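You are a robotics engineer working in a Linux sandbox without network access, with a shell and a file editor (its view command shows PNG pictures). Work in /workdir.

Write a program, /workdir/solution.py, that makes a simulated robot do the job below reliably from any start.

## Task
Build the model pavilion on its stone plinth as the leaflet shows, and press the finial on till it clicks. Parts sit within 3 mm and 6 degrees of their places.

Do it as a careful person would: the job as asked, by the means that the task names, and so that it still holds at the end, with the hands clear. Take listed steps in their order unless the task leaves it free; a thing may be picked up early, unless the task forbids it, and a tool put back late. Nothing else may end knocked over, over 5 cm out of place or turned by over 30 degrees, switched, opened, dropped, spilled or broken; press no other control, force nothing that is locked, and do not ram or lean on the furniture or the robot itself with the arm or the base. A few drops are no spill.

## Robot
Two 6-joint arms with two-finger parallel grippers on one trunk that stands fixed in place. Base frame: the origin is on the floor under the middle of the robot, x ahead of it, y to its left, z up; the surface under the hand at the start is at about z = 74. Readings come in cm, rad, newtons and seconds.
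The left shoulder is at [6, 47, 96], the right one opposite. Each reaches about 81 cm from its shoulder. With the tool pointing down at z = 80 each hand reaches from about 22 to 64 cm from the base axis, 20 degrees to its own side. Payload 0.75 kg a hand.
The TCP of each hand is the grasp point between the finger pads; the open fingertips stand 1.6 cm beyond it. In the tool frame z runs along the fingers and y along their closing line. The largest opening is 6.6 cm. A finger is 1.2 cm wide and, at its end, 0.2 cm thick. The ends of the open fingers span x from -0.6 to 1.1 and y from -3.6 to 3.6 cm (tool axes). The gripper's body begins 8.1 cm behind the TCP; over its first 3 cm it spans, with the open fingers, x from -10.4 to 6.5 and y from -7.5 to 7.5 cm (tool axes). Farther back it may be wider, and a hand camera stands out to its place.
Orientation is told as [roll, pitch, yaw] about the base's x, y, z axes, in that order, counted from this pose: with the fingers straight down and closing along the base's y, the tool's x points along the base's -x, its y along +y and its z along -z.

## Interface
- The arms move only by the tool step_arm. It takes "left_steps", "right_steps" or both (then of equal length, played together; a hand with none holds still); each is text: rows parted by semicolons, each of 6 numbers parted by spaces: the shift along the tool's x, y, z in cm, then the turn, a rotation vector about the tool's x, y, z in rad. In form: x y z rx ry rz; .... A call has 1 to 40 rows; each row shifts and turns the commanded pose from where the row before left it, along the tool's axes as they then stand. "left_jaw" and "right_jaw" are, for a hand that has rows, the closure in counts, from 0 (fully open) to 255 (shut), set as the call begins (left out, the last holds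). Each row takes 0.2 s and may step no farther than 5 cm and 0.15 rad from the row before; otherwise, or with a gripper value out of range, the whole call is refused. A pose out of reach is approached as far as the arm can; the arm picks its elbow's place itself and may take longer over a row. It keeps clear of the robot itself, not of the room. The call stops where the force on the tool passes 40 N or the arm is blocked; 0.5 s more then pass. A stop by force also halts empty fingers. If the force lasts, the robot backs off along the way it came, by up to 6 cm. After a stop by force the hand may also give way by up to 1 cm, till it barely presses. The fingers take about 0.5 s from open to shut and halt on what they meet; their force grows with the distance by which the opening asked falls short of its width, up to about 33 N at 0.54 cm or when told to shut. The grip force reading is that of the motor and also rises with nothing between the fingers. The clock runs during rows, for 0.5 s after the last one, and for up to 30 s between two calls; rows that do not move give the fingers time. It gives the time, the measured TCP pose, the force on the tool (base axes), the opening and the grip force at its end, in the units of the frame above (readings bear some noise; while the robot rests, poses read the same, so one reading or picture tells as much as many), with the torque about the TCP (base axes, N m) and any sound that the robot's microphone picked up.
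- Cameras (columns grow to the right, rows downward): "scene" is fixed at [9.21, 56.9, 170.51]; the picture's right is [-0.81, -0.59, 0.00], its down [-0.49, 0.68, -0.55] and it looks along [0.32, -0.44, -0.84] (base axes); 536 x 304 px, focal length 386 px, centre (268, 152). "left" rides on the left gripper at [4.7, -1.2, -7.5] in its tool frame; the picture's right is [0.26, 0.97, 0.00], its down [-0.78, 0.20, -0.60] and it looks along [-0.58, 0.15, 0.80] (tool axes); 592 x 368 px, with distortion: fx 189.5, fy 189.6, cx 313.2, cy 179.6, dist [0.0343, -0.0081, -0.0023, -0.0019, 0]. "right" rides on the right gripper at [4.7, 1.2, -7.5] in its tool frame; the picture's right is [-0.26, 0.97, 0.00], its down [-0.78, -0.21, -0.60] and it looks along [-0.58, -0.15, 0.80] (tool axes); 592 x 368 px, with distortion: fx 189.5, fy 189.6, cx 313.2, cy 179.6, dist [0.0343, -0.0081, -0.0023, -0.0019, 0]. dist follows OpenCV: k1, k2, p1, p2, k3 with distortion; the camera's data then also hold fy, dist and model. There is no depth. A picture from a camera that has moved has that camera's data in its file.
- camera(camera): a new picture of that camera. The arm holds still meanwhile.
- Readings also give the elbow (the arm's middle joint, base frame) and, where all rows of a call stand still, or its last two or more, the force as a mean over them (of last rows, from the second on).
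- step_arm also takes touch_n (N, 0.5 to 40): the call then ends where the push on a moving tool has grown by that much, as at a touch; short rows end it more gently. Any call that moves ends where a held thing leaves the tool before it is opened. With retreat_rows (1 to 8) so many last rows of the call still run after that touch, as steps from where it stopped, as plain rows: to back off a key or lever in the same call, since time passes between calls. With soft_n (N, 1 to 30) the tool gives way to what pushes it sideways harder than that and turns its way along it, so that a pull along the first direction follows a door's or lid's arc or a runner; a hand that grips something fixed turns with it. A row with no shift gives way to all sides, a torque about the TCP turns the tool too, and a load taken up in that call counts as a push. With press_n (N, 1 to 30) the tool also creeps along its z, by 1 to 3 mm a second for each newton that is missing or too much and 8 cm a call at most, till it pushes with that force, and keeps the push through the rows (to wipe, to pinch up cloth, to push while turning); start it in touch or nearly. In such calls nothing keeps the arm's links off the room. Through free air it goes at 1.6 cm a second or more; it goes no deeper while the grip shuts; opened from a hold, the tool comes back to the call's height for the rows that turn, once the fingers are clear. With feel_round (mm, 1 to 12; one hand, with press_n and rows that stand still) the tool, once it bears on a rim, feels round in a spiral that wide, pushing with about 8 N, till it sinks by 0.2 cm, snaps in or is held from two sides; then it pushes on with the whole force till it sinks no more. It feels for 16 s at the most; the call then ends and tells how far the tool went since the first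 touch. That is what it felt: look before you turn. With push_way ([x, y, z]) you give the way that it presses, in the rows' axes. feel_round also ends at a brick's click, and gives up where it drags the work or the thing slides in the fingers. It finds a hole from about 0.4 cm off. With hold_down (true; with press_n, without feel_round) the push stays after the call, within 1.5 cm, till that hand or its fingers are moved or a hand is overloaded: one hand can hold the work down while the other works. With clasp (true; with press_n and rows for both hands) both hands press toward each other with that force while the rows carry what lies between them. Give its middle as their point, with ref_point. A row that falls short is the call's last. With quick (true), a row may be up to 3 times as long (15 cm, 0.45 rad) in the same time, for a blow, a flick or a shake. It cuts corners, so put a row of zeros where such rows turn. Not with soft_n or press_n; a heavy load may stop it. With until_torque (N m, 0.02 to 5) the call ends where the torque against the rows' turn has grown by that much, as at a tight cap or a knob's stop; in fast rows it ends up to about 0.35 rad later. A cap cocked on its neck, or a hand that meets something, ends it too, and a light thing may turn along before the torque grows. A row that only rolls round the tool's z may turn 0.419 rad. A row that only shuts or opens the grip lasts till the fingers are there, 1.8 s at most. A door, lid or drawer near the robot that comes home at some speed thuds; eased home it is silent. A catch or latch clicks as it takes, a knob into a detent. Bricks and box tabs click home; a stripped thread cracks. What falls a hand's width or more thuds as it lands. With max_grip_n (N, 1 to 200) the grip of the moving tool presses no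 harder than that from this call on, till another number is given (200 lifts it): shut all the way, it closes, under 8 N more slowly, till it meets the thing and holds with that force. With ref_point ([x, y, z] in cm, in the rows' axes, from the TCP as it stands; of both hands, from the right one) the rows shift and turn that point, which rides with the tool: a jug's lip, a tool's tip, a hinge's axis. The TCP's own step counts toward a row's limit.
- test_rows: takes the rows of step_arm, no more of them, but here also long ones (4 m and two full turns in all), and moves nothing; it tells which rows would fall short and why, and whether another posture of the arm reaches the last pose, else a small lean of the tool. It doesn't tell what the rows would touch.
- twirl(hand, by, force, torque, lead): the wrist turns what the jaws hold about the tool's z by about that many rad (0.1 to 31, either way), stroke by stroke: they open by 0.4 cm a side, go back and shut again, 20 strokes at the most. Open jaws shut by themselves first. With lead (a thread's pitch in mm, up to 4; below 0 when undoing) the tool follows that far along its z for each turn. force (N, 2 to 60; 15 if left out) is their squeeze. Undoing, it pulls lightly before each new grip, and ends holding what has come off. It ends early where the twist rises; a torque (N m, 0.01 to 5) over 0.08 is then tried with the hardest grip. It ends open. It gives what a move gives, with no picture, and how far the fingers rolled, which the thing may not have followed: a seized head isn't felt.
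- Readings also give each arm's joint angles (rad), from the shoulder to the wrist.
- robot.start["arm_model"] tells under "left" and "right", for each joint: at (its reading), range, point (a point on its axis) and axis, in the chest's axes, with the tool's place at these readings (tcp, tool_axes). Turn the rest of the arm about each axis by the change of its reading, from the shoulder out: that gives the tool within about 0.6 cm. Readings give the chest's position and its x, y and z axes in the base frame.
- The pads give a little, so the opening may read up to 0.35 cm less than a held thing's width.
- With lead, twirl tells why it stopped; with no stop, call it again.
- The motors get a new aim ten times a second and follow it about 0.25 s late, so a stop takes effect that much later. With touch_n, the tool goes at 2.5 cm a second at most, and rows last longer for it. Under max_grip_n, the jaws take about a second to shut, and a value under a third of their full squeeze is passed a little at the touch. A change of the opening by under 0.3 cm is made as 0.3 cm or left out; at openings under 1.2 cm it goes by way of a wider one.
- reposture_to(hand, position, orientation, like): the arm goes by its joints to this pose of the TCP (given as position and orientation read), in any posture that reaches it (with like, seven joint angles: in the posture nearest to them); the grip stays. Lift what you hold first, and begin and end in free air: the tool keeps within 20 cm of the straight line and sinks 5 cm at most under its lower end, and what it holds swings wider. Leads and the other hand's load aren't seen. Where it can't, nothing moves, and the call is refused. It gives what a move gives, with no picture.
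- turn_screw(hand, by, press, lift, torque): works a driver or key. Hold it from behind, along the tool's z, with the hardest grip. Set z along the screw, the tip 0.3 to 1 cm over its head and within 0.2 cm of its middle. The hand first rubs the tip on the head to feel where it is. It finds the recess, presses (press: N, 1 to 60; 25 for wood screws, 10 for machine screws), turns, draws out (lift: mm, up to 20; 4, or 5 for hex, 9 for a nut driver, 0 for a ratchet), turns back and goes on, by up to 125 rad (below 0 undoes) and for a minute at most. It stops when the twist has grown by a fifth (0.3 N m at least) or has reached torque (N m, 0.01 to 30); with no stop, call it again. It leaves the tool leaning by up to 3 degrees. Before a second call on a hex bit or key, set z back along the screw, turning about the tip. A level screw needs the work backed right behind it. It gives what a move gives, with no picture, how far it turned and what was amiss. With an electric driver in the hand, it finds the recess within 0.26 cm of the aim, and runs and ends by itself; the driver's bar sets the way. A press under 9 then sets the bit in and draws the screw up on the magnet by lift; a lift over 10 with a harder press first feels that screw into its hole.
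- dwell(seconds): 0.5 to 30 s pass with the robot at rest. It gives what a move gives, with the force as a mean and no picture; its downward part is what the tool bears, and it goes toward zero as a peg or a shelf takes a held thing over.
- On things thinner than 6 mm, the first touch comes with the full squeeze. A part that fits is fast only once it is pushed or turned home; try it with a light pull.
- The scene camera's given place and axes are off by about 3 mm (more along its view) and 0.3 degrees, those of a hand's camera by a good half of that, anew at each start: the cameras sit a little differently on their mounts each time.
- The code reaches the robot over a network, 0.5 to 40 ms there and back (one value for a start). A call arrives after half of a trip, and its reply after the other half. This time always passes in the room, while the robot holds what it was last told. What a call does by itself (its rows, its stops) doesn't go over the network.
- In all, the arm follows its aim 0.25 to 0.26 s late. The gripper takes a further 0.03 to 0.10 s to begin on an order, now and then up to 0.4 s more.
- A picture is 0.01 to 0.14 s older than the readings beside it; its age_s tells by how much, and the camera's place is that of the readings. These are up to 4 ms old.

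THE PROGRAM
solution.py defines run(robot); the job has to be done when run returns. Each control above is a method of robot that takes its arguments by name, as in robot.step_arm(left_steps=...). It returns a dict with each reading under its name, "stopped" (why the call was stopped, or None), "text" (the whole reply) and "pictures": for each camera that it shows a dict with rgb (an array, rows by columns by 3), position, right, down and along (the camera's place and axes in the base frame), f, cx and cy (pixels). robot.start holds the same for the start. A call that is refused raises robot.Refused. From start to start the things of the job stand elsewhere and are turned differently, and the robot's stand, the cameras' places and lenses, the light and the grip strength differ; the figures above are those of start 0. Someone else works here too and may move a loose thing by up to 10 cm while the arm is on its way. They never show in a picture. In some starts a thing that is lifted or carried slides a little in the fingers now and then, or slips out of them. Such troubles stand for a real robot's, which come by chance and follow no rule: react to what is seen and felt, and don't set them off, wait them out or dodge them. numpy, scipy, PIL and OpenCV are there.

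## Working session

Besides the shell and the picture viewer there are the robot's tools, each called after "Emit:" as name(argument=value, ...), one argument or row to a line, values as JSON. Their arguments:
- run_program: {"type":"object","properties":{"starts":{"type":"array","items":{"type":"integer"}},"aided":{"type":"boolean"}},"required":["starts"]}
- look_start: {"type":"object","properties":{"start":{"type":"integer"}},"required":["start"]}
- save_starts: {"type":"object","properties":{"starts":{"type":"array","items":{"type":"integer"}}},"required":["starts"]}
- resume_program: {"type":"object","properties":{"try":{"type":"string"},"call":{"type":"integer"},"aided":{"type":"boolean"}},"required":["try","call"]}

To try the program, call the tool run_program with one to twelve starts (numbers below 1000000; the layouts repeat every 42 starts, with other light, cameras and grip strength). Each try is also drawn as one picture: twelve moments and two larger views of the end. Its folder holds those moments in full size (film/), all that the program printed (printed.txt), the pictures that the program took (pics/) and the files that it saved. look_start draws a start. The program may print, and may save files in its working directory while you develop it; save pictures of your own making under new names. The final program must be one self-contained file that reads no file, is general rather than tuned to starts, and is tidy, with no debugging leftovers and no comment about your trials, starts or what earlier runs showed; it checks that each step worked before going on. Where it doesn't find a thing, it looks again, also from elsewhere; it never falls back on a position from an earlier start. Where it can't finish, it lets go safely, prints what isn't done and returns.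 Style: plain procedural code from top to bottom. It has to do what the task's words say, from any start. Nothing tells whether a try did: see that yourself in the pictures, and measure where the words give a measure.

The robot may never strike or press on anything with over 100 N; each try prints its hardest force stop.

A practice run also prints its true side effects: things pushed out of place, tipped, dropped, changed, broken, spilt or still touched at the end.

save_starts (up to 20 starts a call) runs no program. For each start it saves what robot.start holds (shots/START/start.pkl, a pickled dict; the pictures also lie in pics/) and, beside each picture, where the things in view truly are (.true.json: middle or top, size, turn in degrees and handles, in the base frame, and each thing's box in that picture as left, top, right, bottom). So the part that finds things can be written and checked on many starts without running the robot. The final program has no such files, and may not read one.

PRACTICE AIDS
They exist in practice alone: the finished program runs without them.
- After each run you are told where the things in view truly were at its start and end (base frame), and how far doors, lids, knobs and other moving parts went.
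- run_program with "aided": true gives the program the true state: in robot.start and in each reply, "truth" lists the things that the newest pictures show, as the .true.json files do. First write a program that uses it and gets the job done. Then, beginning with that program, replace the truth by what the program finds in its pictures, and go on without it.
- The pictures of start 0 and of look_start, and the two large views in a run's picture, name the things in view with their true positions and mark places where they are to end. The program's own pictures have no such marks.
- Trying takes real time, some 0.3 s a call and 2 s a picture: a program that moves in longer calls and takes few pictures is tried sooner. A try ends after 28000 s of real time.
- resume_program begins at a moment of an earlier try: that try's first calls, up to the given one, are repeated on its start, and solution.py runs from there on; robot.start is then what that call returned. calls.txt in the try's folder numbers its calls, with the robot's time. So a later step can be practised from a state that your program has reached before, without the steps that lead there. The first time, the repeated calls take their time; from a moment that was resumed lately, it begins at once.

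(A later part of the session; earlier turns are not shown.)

```bash
cd /workdir && cat src/60* src/75*
```

```text
# ---------------------------------------------------------------- finding things

CELL = 0.5
WORKTOP = np.array([[14, -72, TABLE_Z + 0.25], [92, 68, TABLE_Z + 8]])
ERROR_SPREAD = np.repeat([0.03, 0.03, 0.17, 0.003, 0.5, 0.01], 3)
VIEW_SLACK = np.repeat([0.08, 0.003], 3)
ON_TABLE = np.diag([1, 1, 0, 0, 0, 0.15])
TUMBLED = np.diag([0.7, 0.7, 0.7, 0.2, 0.2, 0.2])
YAWS = spin(Z, np.radians(np.arange(0, 360, 7.5)))
SHOWS_TOO = {'red': ('railing', 'column', 'lantern', 'large roof', 'small roof'),
             'green': ('beam', 'large roof', 'small roof'), 'yellow': ('large roof', 'small roof', 'finial'),
             'stone': ('plinth', 'table', 'lantern'), 'gold': ('beam', 'large roof', 'small roof')}


def colour_volume(views, bounds, masked=(), known=()):
    """For a grid of points: how much of each colour the views show there, beside masked things and before known ones."""
    axes = [np.arange(low, high, CELL) for low, high in bounds.T]
    total = np.zeros((len(views[0]['maps']), *map(len, axes)), np.float32)
    weights = np.full_like(total[0], 0.8 if known else 0.1)
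    for view in views:
        view = dict(view, blind=view['blind'] | silhouette(view, masked))
        shadowed = dict(view, blind=silhouette(view, known))
        for level, z in enumerate(axes[2]):
            sheet = np.stack(np.meshgrid(*axes[:2], z, indexing='ij'), -1)[:, :, 0]
            pixels, shown = in_sight(view, sheet)
            if known:
                doubtful = shown & ~in_sight(shadowed, sheet)[1]
                shown[doubtful] = first_hits(view['pose'][:3, 3], sheet[doubtful], known)[0] > 1
            weight = shown * 1500 / ((sheet - view['pose'][:3, 3]) ** 2 + 100).sum(-1)
            total[..., level] += np.stack([sample(colour_map, pixels) for colour_map in view['maps']]) * weight
            weights[..., level] += weight
    return {'values': total / weights, 'low': bounds[0]}


def stands_clear(kind, pose, known, overlap):
    """Whether no more of a thing than the share overlap lies within known things."""
    room = gaps(carry(pose, np.vstack([SHAPES[kind]['middle'], SHAPES[kind]['probes']])), known)
    return room[0] > 0.7 - overlap and (room < 0).mean() < overlap


def main_colour(kind):
    return [body['colour'] for body in SHAPES[kind]['solids'] if body['colour'] != 'tan'][-1]


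def depth_in(kind, points):
    """How far points lie within the part of a kind that has its main colour."""
    return -np.min([body_gaps(body, points) for body in SHAPES[kind]['solids'] if body['colour'] == main_colour(kind)], 0)


def colour_marks(kind, rest):
    """The points that should and should not have a kind's main colour when it lies on the table in this pose."""
    corners = carry(rest, SHAPES[kind]['points'])
    cloud = np.random.default_rng(0).uniform(corners.min(0), np.minimum(corners.max(0), TABLE_Z + 7), (2000, 3))
    within = cloud[depth_in(kind, carry(inverse(rest), cloud)) > 0.1][:80]
    if kind == 'leaflet':
        return carry(inverse(rest), within), np.array([[x, 2 if abs(x) > 22 else -3, 0.3] for x in np.arange(-27, 28, 1.5)])
    footprint = ConvexHull((corners[:, None, :2] + circle(1.1, 8)).reshape(-1, 2))
    border = footprint.points[np.r_[footprint.vertices, footprint.vertices[0]]]
    way = np.r_[0, np.cumsum(length(np.diff(border, axis=0)))]
    beside = np.stack([np.interp(np.linspace(0, way[-1], 36), way, axis) for axis in border.T], 1)
    return carry(inverse(rest), within), carry(inverse(rest), at_height(beside, within[:, 2].mean()))


def likeliest(volume, kind, seeds, trials):
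    """Poses, the best first, that match the colours: each trial, a pose with its marks, is tried at each seed cell."""
    values = volume['values'][COLOURS.index(main_colour(kind))]
    strides = np.array(values.strides) // values.itemsize

    def colour_at(pose, points):
        offsets = (carry(pose, points) / CELL).round().astype(int) @ strides
        return values.take((seeds @ strides)[:, None] + offsets, mode='clip').mean(1)

    scores = np.array([colour_at(pose, within) - 0.8 * colour_at(pose, beside) for pose, within, beside in trials])
    which, score = scores.argmax(0), scores.max(0)
    while score.max(initial=0) > 0.1:
        best = score.argmax()
        yield shift(volume['low'] + seeds[best] * CELL) @ trials[which[best]][0]
        score[length(seeds - seeds[best]) * CELL < (0.8 if seeds[:, 2].any() else 2)] = 0


def proposals(volume, kind, turns, known, count):
    """The poses on the table, clear of known things, in which a kind best matches the colours."""
    side = int(SHAPES[kind]['radius']) + 1
    from_above = volume['values'][COLOURS.index(main_colour(kind)), :, :, :8].max(2)
    seeds = np.argwhere(cv2.blur(from_above, (side, side))[..., None] > 0.08)
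    trials = []
    for rest in rests(kind, turns):
        marks = colour_marks(kind, rest)
        trials += [(shift(-volume['low'] * Z) @ yaw @ rest, *marks) for yaw in YAWS if kind != 'leaflet' or yaw[0, 1] > 0.7]
    poses = likeliest(volume, kind, seeds[(seeds % (3 if kind == 'leaflet' else 1) == 0).all(1)], trials)
    return list(itertools.islice((pose for pose in poses if stands_clear(kind, pose, known, 0.1)), count))


def tumbled_proposals(volume, kind, known, count):
    """The poses, at any height and turned any way, in which a kind best matches the colours."""
    middle, radius = SHAPES[kind]['middle'], SHAPES[kind]['radius']
    cloud = middle + np.random.default_rng(0).uniform(-1, 1, (40000, 3)) * (radius + 1)
    depth = depth_in(kind, cloud)
    marks = cloud[depth > 0.1][:70], cloud[np.abs(depth + 0.8) < 0.2][:70]
    blurred = uniform_filter(volume['values'][COLOURS.index(main_colour(kind))] ** 2, 3 + 2 * int(radius / 3))
    seeds = np.transpose(np.unravel_index(blurred.argsort(None)[-500:], blurred.shape))
    turns = np.tile(UPRIGHT, (5000, 1, 1))
    turns[:, :3, :3] = Rotation.random(len(turns), np.random.default_rng(0)).as_matrix()
    poses = likeliest(volume, kind, seeds, [(turn, *marks) for turn in turns @ shift(-middle)])
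    return list(itertools.islice((pose for pose in poses if stands_clear(kind, pose, known + [ROOM], 0.55)), count))


def nearest_views(views, thing, count=4):
    def worth(view):
        shown = in_sight(view, carry(thing['pose'], thing['shape']['probes']))[1].mean()
        return shown / length(middle_of(thing) - view['pose'][:3, 3])
    return [dict(view) for view in sorted(views, key=worth, reverse=True)[:count]]


def look_alikes(kind, pose):
    """The poses in which a kind looks nearly as it does in this one, and lies as low."""
    poses = pose @ LOOK_ALIKES.get(kind, [UPRIGHT])
    lowest = carry(poses, SHAPES[kind]['points'])[..., 2].min(1)
    return shift(np.outer(lowest[0] - lowest, Z)) @ poses


def blocked_view(views, thing, known):
    """How much of its colour the views show where they should look through a beam's notches or a railing's bars."""
    kind, pose = thing['kind'], thing['pose']
    points = carry(pose, SEE_THROUGH[kind])
    total, weights = 0.5e-6, 1e-6
    for view in views:
        eye = view['pose'][:3, 3]
        pixels, shown = in_sight(view, points)
        shown &= first_hits(eye, points, known + view['blockers'])[0] > 1
        shown &= np.isinf(first_hits(eye, points - 0.2 * pose[:3, 2], [thing] * (kind == 'beam'))[0])
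        weight = shown * (((points - eye) @ pose[:3, 1]) / length(points - eye) ** 2) ** 2
        total += sample(view['maps'][COLOURS.index(main_colour(kind))], pixels[None])[0] @ weight
        weights += weight.sum()
    return total / weights


def fitted(views, kind, pose, known, slack):
    """A thing fitted from this pose, the share of it that agrees with the views, and its merit among look-alikes."""
    thing = make_thing(kind, pose)
    near = nearest_views(views, thing)
    fit(near, [([thing], slack)], known + [thing], (7, 5, 3, 2), VIEW_SLACK)
    good, count = tally(near, [thing], known + [thing])
    share, merit = good / max(count, 12), 2 * good - count
    if kind in SEE_THROUGH:
        merit = 0.5 * share + 0.25 * (pose[2, 2] + 0.18) ** 2 - blocked_view(views, thing, known)
    return thing, share, merit


def best_match(views, kind, poses, known, astray):
    """Fits a kind from each of these poses; gives the thing that agrees best with the views, and how well.

    A thing that has gone astray may lie any way up, and on other things.
    """
    best = None, 0.0
    for pose in poses:
        if astray:
            pose = fitted(views, kind, pose, known, TUMBLED)[0]['pose']
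        alikes = look_alikes(kind, pose) if astray or kind in ('plinth', 'beam', 'finial') else [pose]
        thing, share, _ = max((fitted(views, kind, alike, known, TUMBLED if astray else ON_TABLE) for alike in alikes),
                              key=lambda trial: trial[2])
        if share > best[1] and stands_clear(kind, thing['pose'], known + [ROOM] * astray, 0.55 if astray else 0.1):
            best = thing, share
        if best[1] > (0.75 if astray else 0.6):
            break
    return best


def calibrate(world, views, things, slack, view_slack):
    """Fits the errors of both arms, so that their readings tell where the views were truly taken."""
    information = fit(views, [([thing], slack) for thing in things], world['things'], (4, 3, 2), view_slack)
    count = 6 * len(things)
    scale = np.tile(view_slack, len(views))
    prior = np.r_[np.ones(count), np.full(len(scale), 1e-3)]
    doubt = inverse(information + np.diag(prior))
    view_doubt = 4 * doubt[count:, count:] * np.outer(scale, scale) + np.diag(np.tile(VIEW_SLACK / 4, len(views)) ** 2)
    weight = np.linalg.cholesky(inverse(view_doubt)).T

    def view_steps(scaled):
        errors = dict(zip(HANDS, scaled.reshape(2, -1) * ERROR_SPREAD))
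        return np.concatenate([difference(camera_pose(view['hand'], errors[view['hand']], view['joints']), view['pose'])
                               for view in views])

    start = np.concatenate([world['arms'][hand]['errors'] / ERROR_SPREAD for hand in HANDS])
    best = least_squares(lambda scaled: np.r_[scaled, weight @ view_steps(scaled)], start, method='lm', ftol=1e-4).x
    for hand, scaled in zip(HANDS, best.reshape(2, -1)):
        world['arms'][hand]['errors'] = scaled * ERROR_SPREAD
    steps = view_steps(best)
    for view, step in zip(views, steps.reshape(-1, 6)):
        view['pose'] = nudged(view['pose'], step)
    following = doubt[:count, count:] @ np.linalg.solve(doubt[count:, count:], steps / scale)
    for thing, step in zip(things, following.reshape(-1, 6)):
        thing['pose'] = nudged(thing['pose'], slack @ step)


def plinth_in(view, guess):
    """The plinth as one view shows it, whatever is amiss with the view's pose, and how well it agrees."""
    best = None, 0.0
    if in_sight(view, carry(guess, SHAPES['plinth']['probes']))[1].mean() < 0.5:
        return best
    for pose in proposals(colour_volume([view], around(guess[:3, 3], 22, 2.6)), 'plinth', [UPRIGHT], [], 3) + [guess]:
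        plinth = make_thing('plinth', max(pose @ LOOK_ALIKES['plinth'], key=lambda each: each[:3, 0] @ guess[:3, 0]))
        fit([view], [([plinth], np.diag([2, 2, 2, 0.06, 0.06, 0.15]))], [plinth], (16, 12, 9, 6, 4, 3, 2), np.zeros(6))
        share = agreement([view], plinth, [plinth], least=200)
        if share > best[1]:
            best = plinth, share
        if share > 0.8:
            break
    return best


def around(place, reach, height):
    """The bounds of the space over the table near a place."""
    return np.c_[np.clip([place[:2] - reach, place[:2] + reach], *WORKTOP[:, :2]), WORKTOP[0, 2] + [0, height]]


def overview(world, offset):
    """Views from high up over the whole table."""
    views = []
    for hand, arm in world['arms'].items():
        if arm['held']:
            continue
        for heading, reach, tilt, twist in ((-0.1, 38, 0, -1.4), (0.4, 43, 0, -0.9), (0.8, 48, 0.05, -0.8),
                                            (0.55, 50, 0.1, 0.4), (0.75, 36, -0.1, 0.8)):
            joints = backward(spin(Z, -SIDE[hand] * (heading + offset)) @ shift([reach, 0, 9])
                              @ spin(Y, np.pi - tilt) @ spin(Z, -SIDE[hand] * twist))
            if travel(world, arm, joints, WIDE_OPEN):
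                views.append(look(world, arm))
    return views


def views_around(world, arm, target, count, near, far):
    """Views of a place from postures that differ as much as may be."""
    postures = vantages(world, arm, target, near, far, [ROOM] + world['things'])
    chosen = [arm['joints']]
    for _ in range(min(count, len(postures))):
        apart = length((postures[:, None] - chosen) * [4, 2, 1.5, 1, 1, 0.6]).min(1)
        chosen.append(postures[apart.argmax()])
    return [look(world, arm) for joints in sorted(chosen[1:], key=lambda joints: joints[5])
            if travel(world, arm, joints, WIDE_OPEN)]


def calibrate_on_plinth(world, views):
    """Finds the plinth and calibrates both arms on views of it, which are added to views."""
    volume = colour_volume(views, WORKTOP)
    world['things'] = [make_thing('unseen', np.eye(4))]
    world['things'] += [make_thing('leaflet', pose) for pose in proposals(volume, 'leaflet', [UPRIGHT], [], 1)]
    for pose in proposals(volume, 'plinth', [UPRIGHT], [], 4):
        plinth, share = max((plinth_in(view, guess) for view in nearest_views(views, make_thing('plinth', pose), 2)
                             for guess in pose @ LOOK_ALIKES['plinth']), key=lambda sighting: sighting[1])
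        if share > 0.7:
            break
    else:
        return None
    plinth['pose'] = shift([*plinth['pose'][:2, 3], TABLE_Z]) @ spin(Z, yaw_of(plinth['pose']))
    for hand in HANDS[::-1]:
        park(world, world['arms'][OTHER[hand]])
        views += views_around(world, world['arms'][hand], middle_of(plinth), 5, 22, 34)
    sound = []
    for view in views:
        seen, share = plinth_in(view, plinth['pose'])
        if share > 0.72:
            view['pose'] = plinth['pose'] @ inverse(seen['pose']) @ view['pose']
            sound.append(view)
    if min(sum(view['hand'] == hand for view in sound) for hand in HANDS) < 4:
        return None
    world['things'] = [plinth]
    for _ in range(2):
        calibrate(world, sound, [plinth], 2 * ON_TABLE, 10 * VIEW_SLACK)
    for view in views:
        view['pose'] = camera_pose(view['hand'], world['arms'][view['hand']]['errors'], view['joints'])
    return plinth if min(agreement([view], plinth, [plinth]) for view in sound) > 0.5 else None


def survey(world, offset):
    """Calibrates the arms and finds the things on the table; tells whether the calibration is sound."""
    for arm in world['arms'].values():
        arm['errors'] = np.zeros(len(ERROR_SPREAD))
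    views = overview(world, offset)
    plinth = world['plinth'] = calibrate_on_plinth(world, views)
    if plinth is None:
        return False
    plinth.update(site='plinth', place=UPRIGHT)
    volume = colour_volume(views, WORKTOP)
    things = world['things']
    for kind in ('leaflet', 'rackful', 'large roof', 'small roof', 'lantern', 'table', *['beam'] * 4, 'finial'):
        if kind == 'finial':
            volume = colour_volume(views, WORKTOP, things)
        poses = proposals(volume, kind, RESTING[kind][:2 if kind == 'finial' else 1], things, 4)
        thing, share = best_match(views, kind, poses, things, False)
        if share < (0.01 if kind == 'leaflet' else 0.3):
            if kind in ('leaflet', 'rackful'):
                return False
            world['lost'].append(make_thing(kind, poses[0] if poses else plinth['pose']))
        elif kind == 'rackful':
            things += [dict(make_thing(name, thing['pose'] @ place), site='rack', place=place)
                       for name, place in [('rack', UPRIGHT)] + IN_RACK]
        else:
            things.append(thing)
    calibrate(world, views, [thing for thing in things if thing['kind'] not in ('leaflet', 'rack')],
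              0.3 * ON_TABLE, 3 * VIEW_SLACK)
    world['front'] = min(carry(thing['pose'], thing['shape']['points'])[:, 0].min() for thing in things)
    return True


def find_in(views, lost, known, reach):
    """The thing within reach of where a lost one was last that is most like it, and how well it agrees."""
    kind, last = lost['kind'], middle_of(lost)
    masked = [thing for thing in known if thing['kind'] in ('leaflet', *SHOWS_TOO[main_colour(kind)])]
    volume = colour_volume(views, around(last, reach, max(10, last[2] - TABLE_Z + 3) if reach < 20 else 8), masked, known)
    poses = [lost['pose']] + proposals(volume, kind, RESTING[kind], known, 3)
    if kind == 'plinth':
        return best_match(views, kind, poses, known, False)
    return best_match(views, kind, poses + tumbled_proposals(volume, kind, known, 6), known, True)


def seek(world, lost):
    """Looks for a lost thing, first near where it was last and then all over the table; tells whether it is found."""
    def close_views(place, near, far):
        arms = [arm for arm in world['arms'].values() if not arm['held']]
        return [view for arm in arms for view in views_around(world, arm, place, 3, near, far)]

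    views = close_views((middle_of(lost) + TABLE_Z * Z) * [1, 1, 0.5], 22, 32)
    thing, share = find_in(views, lost, world['things'], 18) if views else (None, 0)
    if share < 0.5:
        views += overview(world, world['random'].uniform(-0.1, 0.15))
        thing, share = find_in(views, lost, world['things'], 200)
    if thing and share < 0.7:
        views += close_views(middle_of(thing), 16, 26)
        thing, share = find_in(nearest_views(views, thing, 8), thing, world['things'], 12)
    if share < 0.42:
        return False
    lost['pose'] = thing['pose']
    world['lost'], world['things'] = without(world['lost'], lost), world['things'] + [lost]
    return True


# ---------------------------------------------------------------- measuring from close by

IN_HAND = np.diag([0.4, 0.15, 0.4, 0.035, 0.1, 0.035])
LYING = np.diag([0.5, 0.5, 0.04, 0.015, 0.015, 0.075])
SEATED = np.diag([0.05, 0.05, 0.02, 0.006, 0.006, 0.01])
SWAYING = np.diag([0.15, 0.15, 0.02, 0, 0, 0.015])
NEAR_SPANS = (14, 10, 7, 4, 3, 2, 2)


def on_site(world, site):
    """The plinth or the rack, and then the parts that sit on it."""
    return sorted((thing for thing in world['things'] if thing.get('site') == site), key=lambda thing: thing['place'][2, 3])


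def site_groups(world, site):
    """Takes all parts of a site to be right in their places, and tells in what groups they may be off."""
    base, *parts = on_site(world, site)
    for part in parts:
        part['pose'] = base['pose'] @ part['place']
    aloft = [part for part in parts if part['place'][2, 3] > 10]
    return [([base] + parts, 0.25 * ON_TABLE)] + [(aloft, SWAYING)] * bool(aloft) + [([part], SEATED) for part in parts]


def in_hand(arm):
    """A held part as a group: it may slide and turn between the pads."""
    tool, part = tool_pose(arm), arm['held']
    return [part], slack_at(np.kron(np.eye(2), tool[:3, :3]) @ IN_HAND, part['pose'][:3, 3] - carry(tool, PAD[None])[0])


def measure(world, arms, groups, view_slack):
    """Fits things to new views, and the arms' poses with them; what agrees badly is tried from other starts.

    Tells how well the first group agrees with all views, and how well the others do with each view.
    """
    for arm in arms:
        arm['drift'] = np.eye(4)
        if arm['held']:
            arm['held']['pose'] = tool_pose(arm) @ arm['grip']
    views, scene = [look(world, arm) for arm in arms], world['things']
    part, *others = members_of(groups)
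    movers = views + [part] + others
    first = best = [mover['pose'] for mover in movers]
    shares, scatter = np.full(1 + len(views), -1.0), np.zeros((len(groups) + len(views), 6))
    for trial in range(14):
        fit(views, groups, scene, NEAR_SPANS, view_slack, world['random'].normal(0, scatter).ravel())
        good, count = np.transpose([tally([view], others, scene) for view in views])
        found = np.r_[agreement(views, part, scene), (good + 5) / (count + 5)]
        if found.sum() > shares.sum() + 0.04:
            shares, best = found, [mover['pose'] for mover in movers]
        if shares.min() > 0.75 - 0.03 * trial:
            break
        scatter[np.r_[0, -len(views):0]] = (shares < 0.75)[:, None] * (0.7 + 0.15 * trial)
        for mover, pose in zip(movers, first):
            mover['pose'] = pose
    for mover, pose in zip(movers, best):
        mover['pose'] = pose
    for arm, view, pose in zip(arms, views, first):
        arm['drift'] = view['pose'] @ inverse(pose)
        if arm['held']:
            arm['grip'] = inverse(tool_pose(arm)) @ arm['held']['pose']
    return shares


def grip_unchanged(world, arm):
    """Measures how a part lies in the hand; tells whether that is much as it was thought to."""
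    before = arm['grip']
    if measure(world, [arm], [in_hand(arm)], 0 * VIEW_SLACK)[0] < 0.5:
        arm['grip'], arm['held']['pose'] = before, tool_pose(arm) @ before
    note('  grip', difference(arm['grip'], before) * [10, 10, 10, 1000, 1000, 1000])
    return length(difference(inverse(arm['grip']), inverse(before)) * [1, 1, 1, 4, 4, 4]) < 1


# ---------------------------------------------------------------- handling

def close_on(world, arm, part, grasp, opening):
    """Comes up to a part and grips it; backs off if the fingers are blocked or close on nothing."""
    there = (glide(world, arm, part['pose'] @ grasp @ shift(-2.5 * Z), 0.3, opening)
             and glide(world, arm, part['pose'] @ grasp, 0.17))
    if there:
        play(world, arm, [], 5, 0)
        if arm['width'] > 0.5 * width_in(part['kind'], grasp) - 0.1:
            arm['held'], arm['grip'] = part, inverse(tool_pose(arm)) @ part['pose']
            arm['grip'][1, 3] = inverse(grasp)[1, 3]
            return True
    let_go(world, arm, opening)
    return False


def let_go(world, arm, opening):
    arm['held'] = None
    tool = tool_pose(arm)
    play(world, arm, [], 3, opening)
    glide(world, arm, shift(0.2 * Z) @ tool @ shift(-2 * Z), 1)
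    glide(world, arm, shift(0.3 * Z) @ tool @ BACKED_OFF, 1)


def pick_up(world, plan):
    """Looks at a part from close by, grips it and lifts it."""
    arm, part, grasp = plan['arm'], plan['part'], plan['grasp']
    expected = part['pose']
    if not travel(world, arm, joints_for(arm, expected @ grasp @ BACKED_OFF), WIDE_OPEN):
        return False
    groups = [([part], SEATED)] + site_groups(world, 'rack') if 'site' in part else [([part], LYING)]
    if measure(world, [arm], groups, 2 * VIEW_SLACK)[0] < 0.35:
        lose(world, part)
        return False
    if length(difference(part['pose'] @ grasp, expected @ grasp) * [1, 1, 1, 8, 8, 8]) > 2:
        return False
    if not close_on(world, arm, part, grasp, opening_for(part['kind'], grasp) + 2.5 * ('squared' in plan)):
        return False
    if 'squared' in plan:
        arm['grip'] = inverse(plan['squared'])
    part.pop('site', None)
    tool = tool_pose(arm)
    return glide(world, arm, shift(0.6 * Z) @ tool, 1) and glide(world, arm, shift(3 * Z) @ tool, 1)


def hand_over(world, giver, costs):
    """Passes a part to the other hand in the air; costs are those of the grasps that hand may take."""
    taker, part = other_arm(world, giver), giver['held']
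    kind, things = part['kind'], [ROOM] + without(world['things'], part)
    order = costs.ravel().argsort()[:12]
    grasps = (symmetries(kind)[:, None] @ grasps_of(kind)).reshape(-1, 4, 4)[order]
    poses = shift(world['random'].uniform([world['front'] + 6, -15, 86], [48, 15, 102], (8000, 3)))
    poses[:, :3, :3] = Rotation.random(len(poses), world['random']).as_matrix()
    ease = hold_costs(giver, kind, poses, inverse(giver['grip']), things)
    ease += 0.03 * (poses[:, 2, 3] - 90) + 0.05 * np.maximum(world['front'] + 14 - poses[:, 0, 3], 0)
    poses, ease = poses[ease.argsort()[:400]], np.sort(ease)[:400]
    totals = (ease[:, None] + hold_costs(taker, kind, poses[:, None], grasps, things) + costs.ravel()[order]
              + ramp(-arm_room(giver, joints_for(giver, poses @ inverse(giver['grip'])), things), -5, -2)[:, None])
    where, which = np.unravel_index(totals.argmin(), totals.shape)
    if np.isinf(totals.min()) or not travel(world, giver, joints_for(giver, poses[where] @ inverse(giver['grip']))):
        return False
    if not (grip_unchanged(world, giver)
            and travel(world, taker, joints_for(taker, part['pose'] @ grasps[which] @ BACKED_OFF), WIDE_OPEN)):
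        return False
    if measure(world, [giver, taker], [in_hand(giver)], [0 * VIEW_SLACK, 3 * VIEW_SLACK])[0] < 0.35:
        return False
    if not close_on(world, taker, part, grasps[which], opening_for(kind, grasps[which])):
        return False
    let_go(world, giver, giver['width'] + 1.7)
    return True


def put_down(world, arm, pose):
    """Sets a held part on the table."""
    part = arm['held']
    if not (travel(world, arm, joints_for(arm, shift(3 * Z) @ pose @ inverse(arm['grip']))) and grip_unchanged(world, arm)):
        return False
    for height in 0.7, -0.1:
        glide(world, arm, shift(height * Z) @ pose @ inverse(arm['grip']), 0.3)
    let_go(world, arm, arm['width'] + 1.7)
    part['pose'] = pose
    return True


def set_aside(world, arm):
    """Lays a held part on a free part of the table, in whatever way it can rest there."""
    kind, things = arm['held']['kind'], [ROOM] + without(world['things'], arm['held'])
    turns = spin(X, QUARTER * np.arange(4)) if kind == 'beam' else RESTING[kind]
    stops = stops_for(world, kind, turns, things)[:, None] @ symmetries(kind)
    for _ in range(4):
        costs = hold_costs(arm, kind, stops, inverse(arm['grip']), things, GRACE)
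        costs += world['random'].uniform(0, 0.5, costs.shape)
        if np.isinf(costs.min()) or put_down(world, arm, stops.reshape(-1, 4, 4)[costs.argmin()]):
            break
```

```bash
cd /workdir && cat src/80* src/90*; cat dev/tail.py dev/x1.py
```

```text
# ---------------------------------------------------------------- seating a part

def slots(kind, support, places, depth, reach, *leeways, clear=0.0, inset=0.0):
    """The places on the plinth that one of the leaflet's steps fills.

    A part goes depth into its support, is free of it at the height clear, and its fit reaches out by reach.
    A leeway tells by how much it may miss along x, along y and in turn as it passes the rim. A part with
    two leeways goes in one end after the other, each aimed inset toward the middle.
    """
    return [{'kind': kind, 'support': support, 'place': place, 'depth': depth, 'clear': max(clear, depth),
             'reach': reach, 'leeways': np.array(leeways), 'inset': inset} for place in places]


STEPS = [
    slots('table', 'plinth', shift([1.6 * Z]), 0.8, 0, (0.055, 0.055, 9)),
    slots('railing', 'plinth', spin(Z, QUARTER * np.array([0, 1, 3])) @ shift([0, BAY, 1.6]), 0.8, 4.2,
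          (0.12, 0.04, 0.03), (0.1, 0.15, 0.06), inset=0.1),
    slots('column', 'plinth', shift(at_height(CORNERS, 1.0)), 1.4, 0, (0.045, 0.045, 9)),
    slots('beam', 'column', shift([[0, y, 11.2] for y in (-BAY, BAY)]), 1.3, BAY, (0.1, 0.1, 0.018)),
    slots('beam', 'beam', shift([[x, 0, 12.6] for x in (-BAY, BAY)]) @ spin(Z, QUARTER) @ OVERTURNED, 0.7, BAY,
          (0.06, 0.06, 0.03), (0.06, 0.06, 0.04), clear=1.4),
    slots('large roof', 'beam', shift([11.9 * Z]), 0.7, 4.6, (0.07, 0.07, 0.015)),
    slots('lantern', 'large roof', shift([16.3 * Z]), 0.8, 2.1, (0.045, 0.045, 0.02)),
    slots('small roof', 'lantern', shift([19.4 * Z]), 0.7, 1.7, (0.05, 0.05, 0.025)),
    slots('finial', 'small roof', shift([23.9 * Z]), 0.9, 0, (0.06, 0.06, 9)),
]
DIP = 0.052


def supports_of(world, slot, place):
    return [thing for thing in on_site(world, 'plinth')
            if thing['kind'] == slot['support'] and length(thing['place'][:2, 3] - place[:2, 3]) < 9]


def goal_of(world, slot, point=np.zeros(3)):
    """The pose that a point of a part has in its slot, going by where the tops of its supports have been seen."""
    base, place = world['plinth']['pose'], slot['place'] @ shift(point)
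    meant, seen = [], []
    for thing in supports_of(world, slot, place):
        points = thing['shape']['points']
        top = points[points[:, 2] > points[:, 2].max() - 0.01]
        meant += list(carry(base @ thing['place'], top))
        seen += list(carry(thing['pose'], top))
    meant_middle, seen_middle = np.mean(meant, 0), np.mean(seen, 0)
    turn = np.angle(np.vdot((meant - meant_middle) @ [1, 1j, 0], (seen - seen_middle) @ [1, 1j, 0]))
    return shift(seen_middle) @ spin(Z, turn) @ shift(-meant_middle) @ base @ place


def height_over(world, slot, part):
    """How far the highest side of a part's fit stands over its slot; infinite where it is not over it."""
    goal = goal_of(world, slot)
    miss = min((difference(pose, goal) for pose in part['pose'] @ symmetries(part['kind'])), key=length)
    tilt = abs(goal[:3, 1] @ miss[3:]) if part['kind'] in ('railing', 'beam') else length(miss[3:5])
    note('  height', abs(miss[2]) + tilt * slot['reach'], miss * [10, 10, 10, 1000, 1000, 1000]) if length(miss) < 3 else 0
    return abs(miss[2]) + tilt * slot['reach'] if length(miss[:2]) < 0.6 and length(miss[3:]) < 0.2 else np.inf


def entries(world, arm, slot):
    """The points of a held part that pass the rim one after the other, each with the pose that it heads for."""
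    if len(slot['leeways']) == 1:
        return [(np.zeros(3), goal_of(world, slot))]
    pad, camera = carry(inverse(arm['grip']), np.array([PAD, CAMERA_MOUNT[arm['hand']][:3, 3]]))[:, 0]
    first, upright = np.sign(-pad if abs(pad) > 1.7 else camera + 1.5), slot['place'][2, 2] > 0
    ends = [(side, np.array([side * slot['reach'], 0, 0 if upright else slot['clear']])) for side in (first, -first)]
    return [(point, goal_of(world, slot, point - side * slot['inset'] * X) @ spin(Y, first * (DIP if upright else -DIP)))
            for side, point in ends]


def hovering(world, arm, slot, gap):
    """The tool's pose in which its part is ready to go into a slot, a gap short of meeting it."""
    point, goal = entries(world, arm, slot)[0]
    return shift((slot['clear'] + gap) * Z) @ goal @ shift(-point) @ inverse(arm['grip'])


def watch(world, holder, slot):
    """Brings the free hand's camera to where it best shows a held part over its slot."""
    watcher, part = other_arm(world, holder), holder['held']
    groups = [in_hand(holder)] + site_groups(world, 'plinth')
    tool = goal_of(world, slot) @ inverse(holder['grip'])
    things = surroundings(world, watcher) + arm_things(holder, joints_for(holder, tool))
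    things += hand_things(tool @ BACKED_OFF, WIDE_OPEN) + hand_things(shift(3 * Z) @ tool, holder['width'])
    own = view_from(world, holder, holder['joints'])
    postures = np.vstack([vantages(world, watcher, part['pose'][:3, 3], near, 1.4 * near, things)[:12]
                          for near in (11, 15, 21, 29)])[:32]
    rows = []
    for (point, goal), leeway in zip(entries(world, holder, slot), slot['leeways']):
        supports = [freedom(thing, groups, goal[:3, 3]) for thing in supports_of(world, slot, slot['place'] @ shift(point))]
        rows += list(weighing(goal, leeway, 0.5, 1).T @ (freedom(part, groups, goal[:3, 3]) - np.mean(supports, 0)))
    rows = np.pad(rows, ((0, 0), (0, 12)))

    def doubt(joints):
        information = fit([dict(own), view_from(world, watcher, joints)], groups, world['things'], (0,), 4 * VIEW_SLACK)
        return np.trace(rows @ np.linalg.solve(information + np.eye(len(information)), rows.T))

    return any(travel(world, watcher, joints, WIDE_OPEN) for joints in sorted(postures, key=doubt)[:4])


def sight(world, group):
    """Measures a part and the pavilion with both hands' cameras; tells whether all were found."""
    shares = measure(world, list(world['arms'].values()), [group] + site_groups(world, 'plinth'), 4 * VIEW_SLACK)
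    if shares[1:].max() < 0.35 and len(on_site(world, 'plinth')) == 1:
        lose(world, world['plinth'])
    return shares[0] > 0.3 and shares[1:].max() >= 0.35


def weighing(goal, leeway, height, tilt):
    """The matrix that weighs the six figures of a miss at goal: the less leeway, the more."""
    weights = [0.05 / leeway[0], 0.05 / leeway[1], height, tilt, tilt, 0.05 / leeway[2]]
    return np.kron(np.eye(2), spin(Z, yaw_of(goal))[:3, :3]) * weights


def lower(world, arm, point, goal, leeway, rim_height, floor):
    """Lowers a point of a held part in small steps to floor over its goal, and past the rim only while in line.

    Tells whether it got down. What is learnt of the joints' friction while the part may touch is dropped.
    """
    free = {name: arm[name] for name in ('sag', 'lag', 'doubt')}
    miss = difference(goal, arm['held']['pose'] @ shift(point))
    waited = stalled = 0
    for count in range(40):
        over, off = -miss[2] - rim_height, miss @ weighing(goal, leeway, 0, 0)
        if -miss[2] < floor or stalled >= (3 if over < 0.15 else 6):
            break
        if over > 0.15 and not stalled:
            free = {name: arm[name] for name in free}
        allowed = 0.05 + 0.003 * waited
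        descend = over < -0.15 or length(off) < allowed + 0.15 * max(over - 0.15, 0) + 0.04 * (over < 0.05)
        step = miss * [0.8, 0.8, 0, 0.5, 0.5, 0.8]
        if over < -0.15:
            creep(world, arm, point, 0.5 * step - np.r_[0.3 * Z, 0, 0, 0], np.eye(6)[:, :3])
        elif over > 0.1 and (abs(off[5]) > allowed or (count == 0 and over > 0.45) or (not descend and waited % 5 == 4)):
            descend = False
            poise(world, arm, point, step, weighing(goal, leeway, 0.1, 1))
        elif descend:
            creep(world, arm, point, step - np.r_[0.17 * Z, 0, 0, 0], weighing(goal, leeway, 1, 0))
        else:
            step[2] = np.clip(0.25 - over, -0.17, 0.2)
            creep(world, arm, point, step, weighing(goal, leeway, 0.3 if over > 0.1 else 0.7, 0))
        note('  lower', miss @ weighing(goal, [0.005, 0.005, 5e-5], 10, 1000), descend, stalled)
        before, miss = miss, difference(goal, arm['held']['pose'] @ shift(point))
        waited += not descend
        stalled = stalled + 1 if descend and miss[2] - before[2] < 0.04 else 0
    arm.update(free)
    return -miss[2] < floor


def insert(world, arm, slot, scatter):
    """Lowers a held part into its slot as far as it goes, aimed off by some scatter, and eases off."""
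    ways = entries(world, arm, slot)
    for (point, goal), leeway, floor in zip(ways, slot['leeways'], (slot['depth'] - 0.25, 0.06)[-len(ways):]):
        aside = shift(world['random'].normal(0, scatter, 3) * [1, 1, 0])
        if not lower(world, arm, point, aside @ goal, leeway, slot['depth'], floor):
            break
    play(world, arm, [forward(arm['joints'] + arm['sag'])])


def press_home(world, arm):
    """Presses a held part straight down, ever harder, till it clicks or slides in the fingers."""
    part, trim = arm['held'], np.zeros(6)
    start = part['pose']
    for force in range(4, 38, 3):
        step = difference(start, part['pose'])
        note('  press', force, step * [10, 10, 10, 1000, 1000, 1000], world['clicked'])
        if world['clicked'] or step[2] > 1.2 or length(step[:2]) > 0.8:
            break
        effects = joint_effects(arm, np.zeros(3))
        turns, torques = np.linalg.solve(effects.T, step * [1, 1, 0, 1, 1, 1]), -force * effects[:, 2]
        trim += 0.5 * turns
        if not play(world, arm, [forward(arm['joints'] + arm['sag'] + turns + trim + torques / STIFFNESS)], 1):
            break
    load = backward(arm['command']) - arm['joints'] - arm['sag']
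    play(world, arm, forward(arm['joints'] + arm['sag'] + np.outer(np.linspace(0.8, 0, 5), load)))


def seat(world, arm, slot, misses):
    """Tries a few times to put a held part into its slot; once it is in, lets go and looks how it sits."""
    part = arm['held']
    if not (travel(world, arm, joints_for(arm, hovering(world, arm, slot, 2.5))) and grip_unchanged(world, arm)):
        return
    for attempt in range(3):
        if not (glide(world, arm, hovering(world, arm, slot, 0.9), 0.3) and (attempt or watch(world, arm, slot))
                and sight(world, in_hand(arm))):
            return
        if length(difference(hovering(world, arm, slot, 0.7), tool_pose(arm)) * [1, 1, 0.5, 12, 12, 5]) > 0.25:
            glide(world, arm, hovering(world, arm, slot, 0.7), 0.3)
        insert(world, arm, slot, min(0.015 * (attempt + misses), 0.06))
        if sight(world, in_hand(arm)) and height_over(world, slot, part) < 0.35 + 0.35 * slot['depth']:
            if part['kind'] == 'finial':
                press_home(world, arm)
            let_go(world, arm, arm['width'] + 1.7)
            if not (sight(world, ([part], 4 * SEATED + 0.1 * TUMBLED)) and height_over(world, slot, part) < 0.3):
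                lose(world, part)
            return
        glide(world, arm, shift((slot['clear'] + 0.4) * Z) @ tool_pose(arm))


# ---------------------------------------------------------------- the job

ROUNDS = 16


def move_on(world, arm, slot, plan, misses):
    """Takes a held part one stage nearer its slot: into it, to the other hand, or to a stop on the table."""
    part, grasp = arm['held'], inverse(arm['grip'])
    kind, things = part['kind'], [ROOM] + without(world['things'], part)
    placing = place_costs(arm, kind, goal_of(world, slot), grasp[None], things, GRACE)[:, 0]
    passing = meeting_costs(kind, grasp) + plan['onward'][OTHER[arm['hand']]]
    stops = (plan['stops'][:, None] @ symmetries(kind)).reshape(-1, 4, 4)
    stopping = hold_costs(arm, kind, stops, grasp, things, GRACE) + np.repeat(plan['stop costs'], PINCHES[kind][1])
    placing, passing, stopping = (costs + world['random'].uniform(0, 0.2 * misses, costs.shape)
                                  for costs in (placing + 0.25 * misses, passing, stopping))
    cheapest = min(placing.min(), passing.min(), stopping.min(initial=np.inf))
    note('  move_on', placing.min(), passing.min(), stopping.min(initial=np.inf))
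    if np.isinf(cheapest):
        set_aside(world, arm)
    elif cheapest == placing.min():
        seat(world, arm, dict(slot, place=slot['place'] @ symmetries(kind)[placing.argmin()]), misses)
    elif cheapest == passing.min():
        hand_over(world, arm, passing)
    else:
        put_down(world, arm, stops[stopping.argmin()])


def fill(world, slot):
    """Gets a part into a slot, going on from whatever has become of it; tells whether one sits there."""
    kind, plan = slot['kind'], None
    for count in range(ROUNDS):
        misses = max(count - 1, 0)
        for thing in world['lost']:
            if thing['kind'] in (kind, 'plinth') and not any(seek(world, thing) for _ in range(2)):
                return False
        holders = [arm for arm in world['arms'].values() if arm['held']]
        parts = [thing for thing in world['things'] if thing['kind'] == kind and thing.get('site') != 'plinth']
        for part in parts:
            if not holders and height_over(world, slot, part) < 0.3 and (kind != 'finial' or world['clicked']):
                part.update(site='plinth', place=slot['place'], pose=world['plinth']['pose'] @ slot['place'])
                return True
        with contextlib.suppress(Slipped):
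            if holders:
                move_on(world, holders[0], slot, plan, misses)
            else:
                world['clicked'] = False
                plan = plan_for(world, parts, goal_of(world, slot), 0.2 * count)
                if np.isinf(plan['cost']):
                    return False
                pick_up(world, plan)
    return False


def open_slots(world):
    """The slots still to be filled, in the leaflet's order and the far ones of each step first."""
    base = world['plinth']['pose']
    shoulder = min(SHOULDER.values(), key=lambda point: length(point - base[:3, 3]))
    return [slot for step in STEPS
            for slot in sorted(step, key=lambda slot: -length((base @ slot['place'])[:3, 3] - shoulder))
            if not any(np.allclose(thing['place'], slot['place']) for thing in on_site(world, 'plinth'))]


def make_world(robot):
    arms = {hand: {'hand': hand, 'errors': np.zeros(18), 'drift': np.eye(4), 'sag': np.zeros(6), 'held': None,
                   'lag': USUAL_LAG, 'doubt': (0.3 * USUAL_LAG[:, None, None]) ** 2 * np.eye(2),
                   'grip': None, 'fixed': False, 'lens': lens(robot.start['pictures'][hand])} for hand in HANDS}
    world = {'robot': robot, 'arms': arms, 'things': [], 'lost': [], 'clicked': False, 'random': np.random.default_rng(0)}
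    take_readings(world, robot.start)
    for arm in arms.values():
        arm['command'] = forward(arm['joints'])
    return world


def build(world):
    """Fills the slots in order, as far as it can; gives the kinds of the parts that are left."""
    for slot in open_slots(world):
        if not fill(world, slot):
            break
    return [slot['kind'] for slot in open_slots(world)]


def withdraw(world):
    """Empties the hands and takes them clear of the work."""
    for arm in world['arms'].values():
        if arm['held']:
            with contextlib.suppress(Slipped):
                set_aside(world, arm)
    for arm in world['arms'].values():
        with contextlib.suppress(Slipped):
            park(world, arm)


def run(robot):
    world = make_world(robot)
    if any(survey(world, offset) for offset in (0, 0.15, -0.12)):
        left = build(world)
        print('Not done. Still to be placed: ' + ', '.join(left) if left else 'The pavilion is built.')
    else:
        print('Not done: the plinth was not found, so nothing has been built.')
    withdraw(world)


# ================= development harness
import pickle as _pk, time as _time, traceback as _tb, copy as _copy, zlib as _zl, base64 as _b64
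_LOG=[]; _W=[None]; _N=[0]
def _strip(o,memo=None):
    memo={} if memo is None else memo
    if id(o) in memo: return memo[id(o)]
    if isinstance(o,dict):
        d=memo[id(o)]={}
        for k,v in o.items():
            if k not in ('shape','robot','light','maps','blind'): d[k]=_strip(v,memo)
        return d
    if isinstance(o,(list,tuple)): return type(o)(_strip(v,memo) for v in o)
    return _copy.deepcopy(o)
def _dress(o,seen=None):
    seen=set() if seen is None else seen
    if id(o) in seen: return o
    if isinstance(o,dict):
        seen.add(id(o))
        for v in list(o.values()): _dress(v,seen)
        if 'kind' in o and 'pose' in o: o['shape']=SHAPES[o['kind']]
    elif isinstance(o,(list,tuple)):
        for v in o: _dress(v,seen)
    return o
def note(*a):
    _LOG.append({'op':'note','n':_N[0],'text':' '.join(np.array2string(np.asarray(x),precision=3,suppress_small=True,max_line_width=200) if isinstance(x,(np.ndarray,float,np.floating)) else str(x) for x in a)})
class _Spy:
    def __init__(s,r): s.r=r; s.start=r.start; s.Refused=r.Refused
    def __getattr__(s,name):
        def f(**kw):
            _N[0]+=1; e={'op':name,'kw':kw,'n':_N[0],'cpu':_time.process_time()}; _LOG.append(e)
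            r=getattr(s.r,name)(**kw); e['reply']=q=dict(r)
            if r.get('pictures'): q['pictures']={k:dict(p,rgb=cv2.imencode('.png',p['rgb'])[1]) for k,p in r['pictures'].items()}
            w=_W[0]
            if w:
                if name=='camera': e['world']=_strip(w)
                e['cmd']={h:a['command'].copy() for h,a in w['arms'].items()}
            return r
        return f
_mk=make_world
def make_world(robot):
    _W[0]=_mk(robot); return _W[0]
def _brief(x):
    if isinstance(x,dict) and 'cost' in x: return 'plan(%.2f %s %s)'%(x['cost'],_brief(x.get('arm')),_brief(x.get('part')))
    if isinstance(x,dict): return x.get('kind') and '%s@%s'%(x['kind'],x['pose'][:3,3].round(1) if 'pose' in x else '') or x.get('hand') or ('' if 'arms' in x else '{}')
    if isinstance(x,tuple): return '('+' '.join(_brief(v) for v in x)+')'
    if isinstance(x,(float,np.floating)): return '%.2f'%x
    if isinstance(x,np.ndarray): return str(x.round(2)) if x.size<7 else '.'
    if isinstance(x,list): return str(np.round(x,2)) if x and isinstance(x[0],float) else '[%d]'%len(x)
    return str(x)
def _trace(name,snap=False):
    f=globals().get(name)
    if f is None: return
    def g(*a,**k):
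        if snap and _W[0]: _LOG.append({'op':'snap','name':name,'n':_N[0],'state':_strip((_W[0],a[1:]))})
        n=_N[0]; t=_time.process_time(); r=f(*a,**k); note('%s[%d]'%(name,n),*[b for b in map(_brief,a) if len(b)>1 and name!='measure'],'->',_brief(r),'%.1fs'%(_time.process_time()-t)); return r
    globals()[name]=g
_measure=measure
def measure(world,arms,groups,*a):
    r=_measure(world,arms,groups,*a); _LOG.append({'op':'fit','n':_N[0],'world':_strip(world),'part':([i for i,t in enumerate(world['things']) if t is groups[0][0][0]]+[0])[0]}); return r
def _resume(robot,blob):
    w,a=_dress(_pk.loads(_zl.decompress(_b64.b64decode(blob)))); w['robot']=robot; _W[0]=w; return w,a
_run=globals().get('run')
def run(robot):
    t=_time.time()
    try: (globals().get('trial') or _run)(_Spy(robot))
    except Exception as x: print(repr(x),_tb.extract_tb(x.__traceback__)[-1][1:3]); note(" < ".join("%s:%d"%(f.name,f.lineno) for f in _tb.extract_tb(x.__traceback__)[::-1]),repr(x))
    if _W[0]: _LOG.append({'op':'snap','name':'end','n':_N[0],'state':_strip((_W[0],()))})
    print('calls',_N[0],'pictures',sum(e['op']=='camera' for e in _LOG),'cpu %.0f real %.0f'%(_time.process_time(),_time.time()-t))
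    _pk.dump(_LOG,open('log.pkl','wb'))
for _n in 'press_home survey travel glide measure close_on let_go watch lower seek plan_for slanting_pick lose'.split(): _trace(_n)
for _n in 'fill pick_up hand_over put_down seat'.split(): _trace(_n,True)
```

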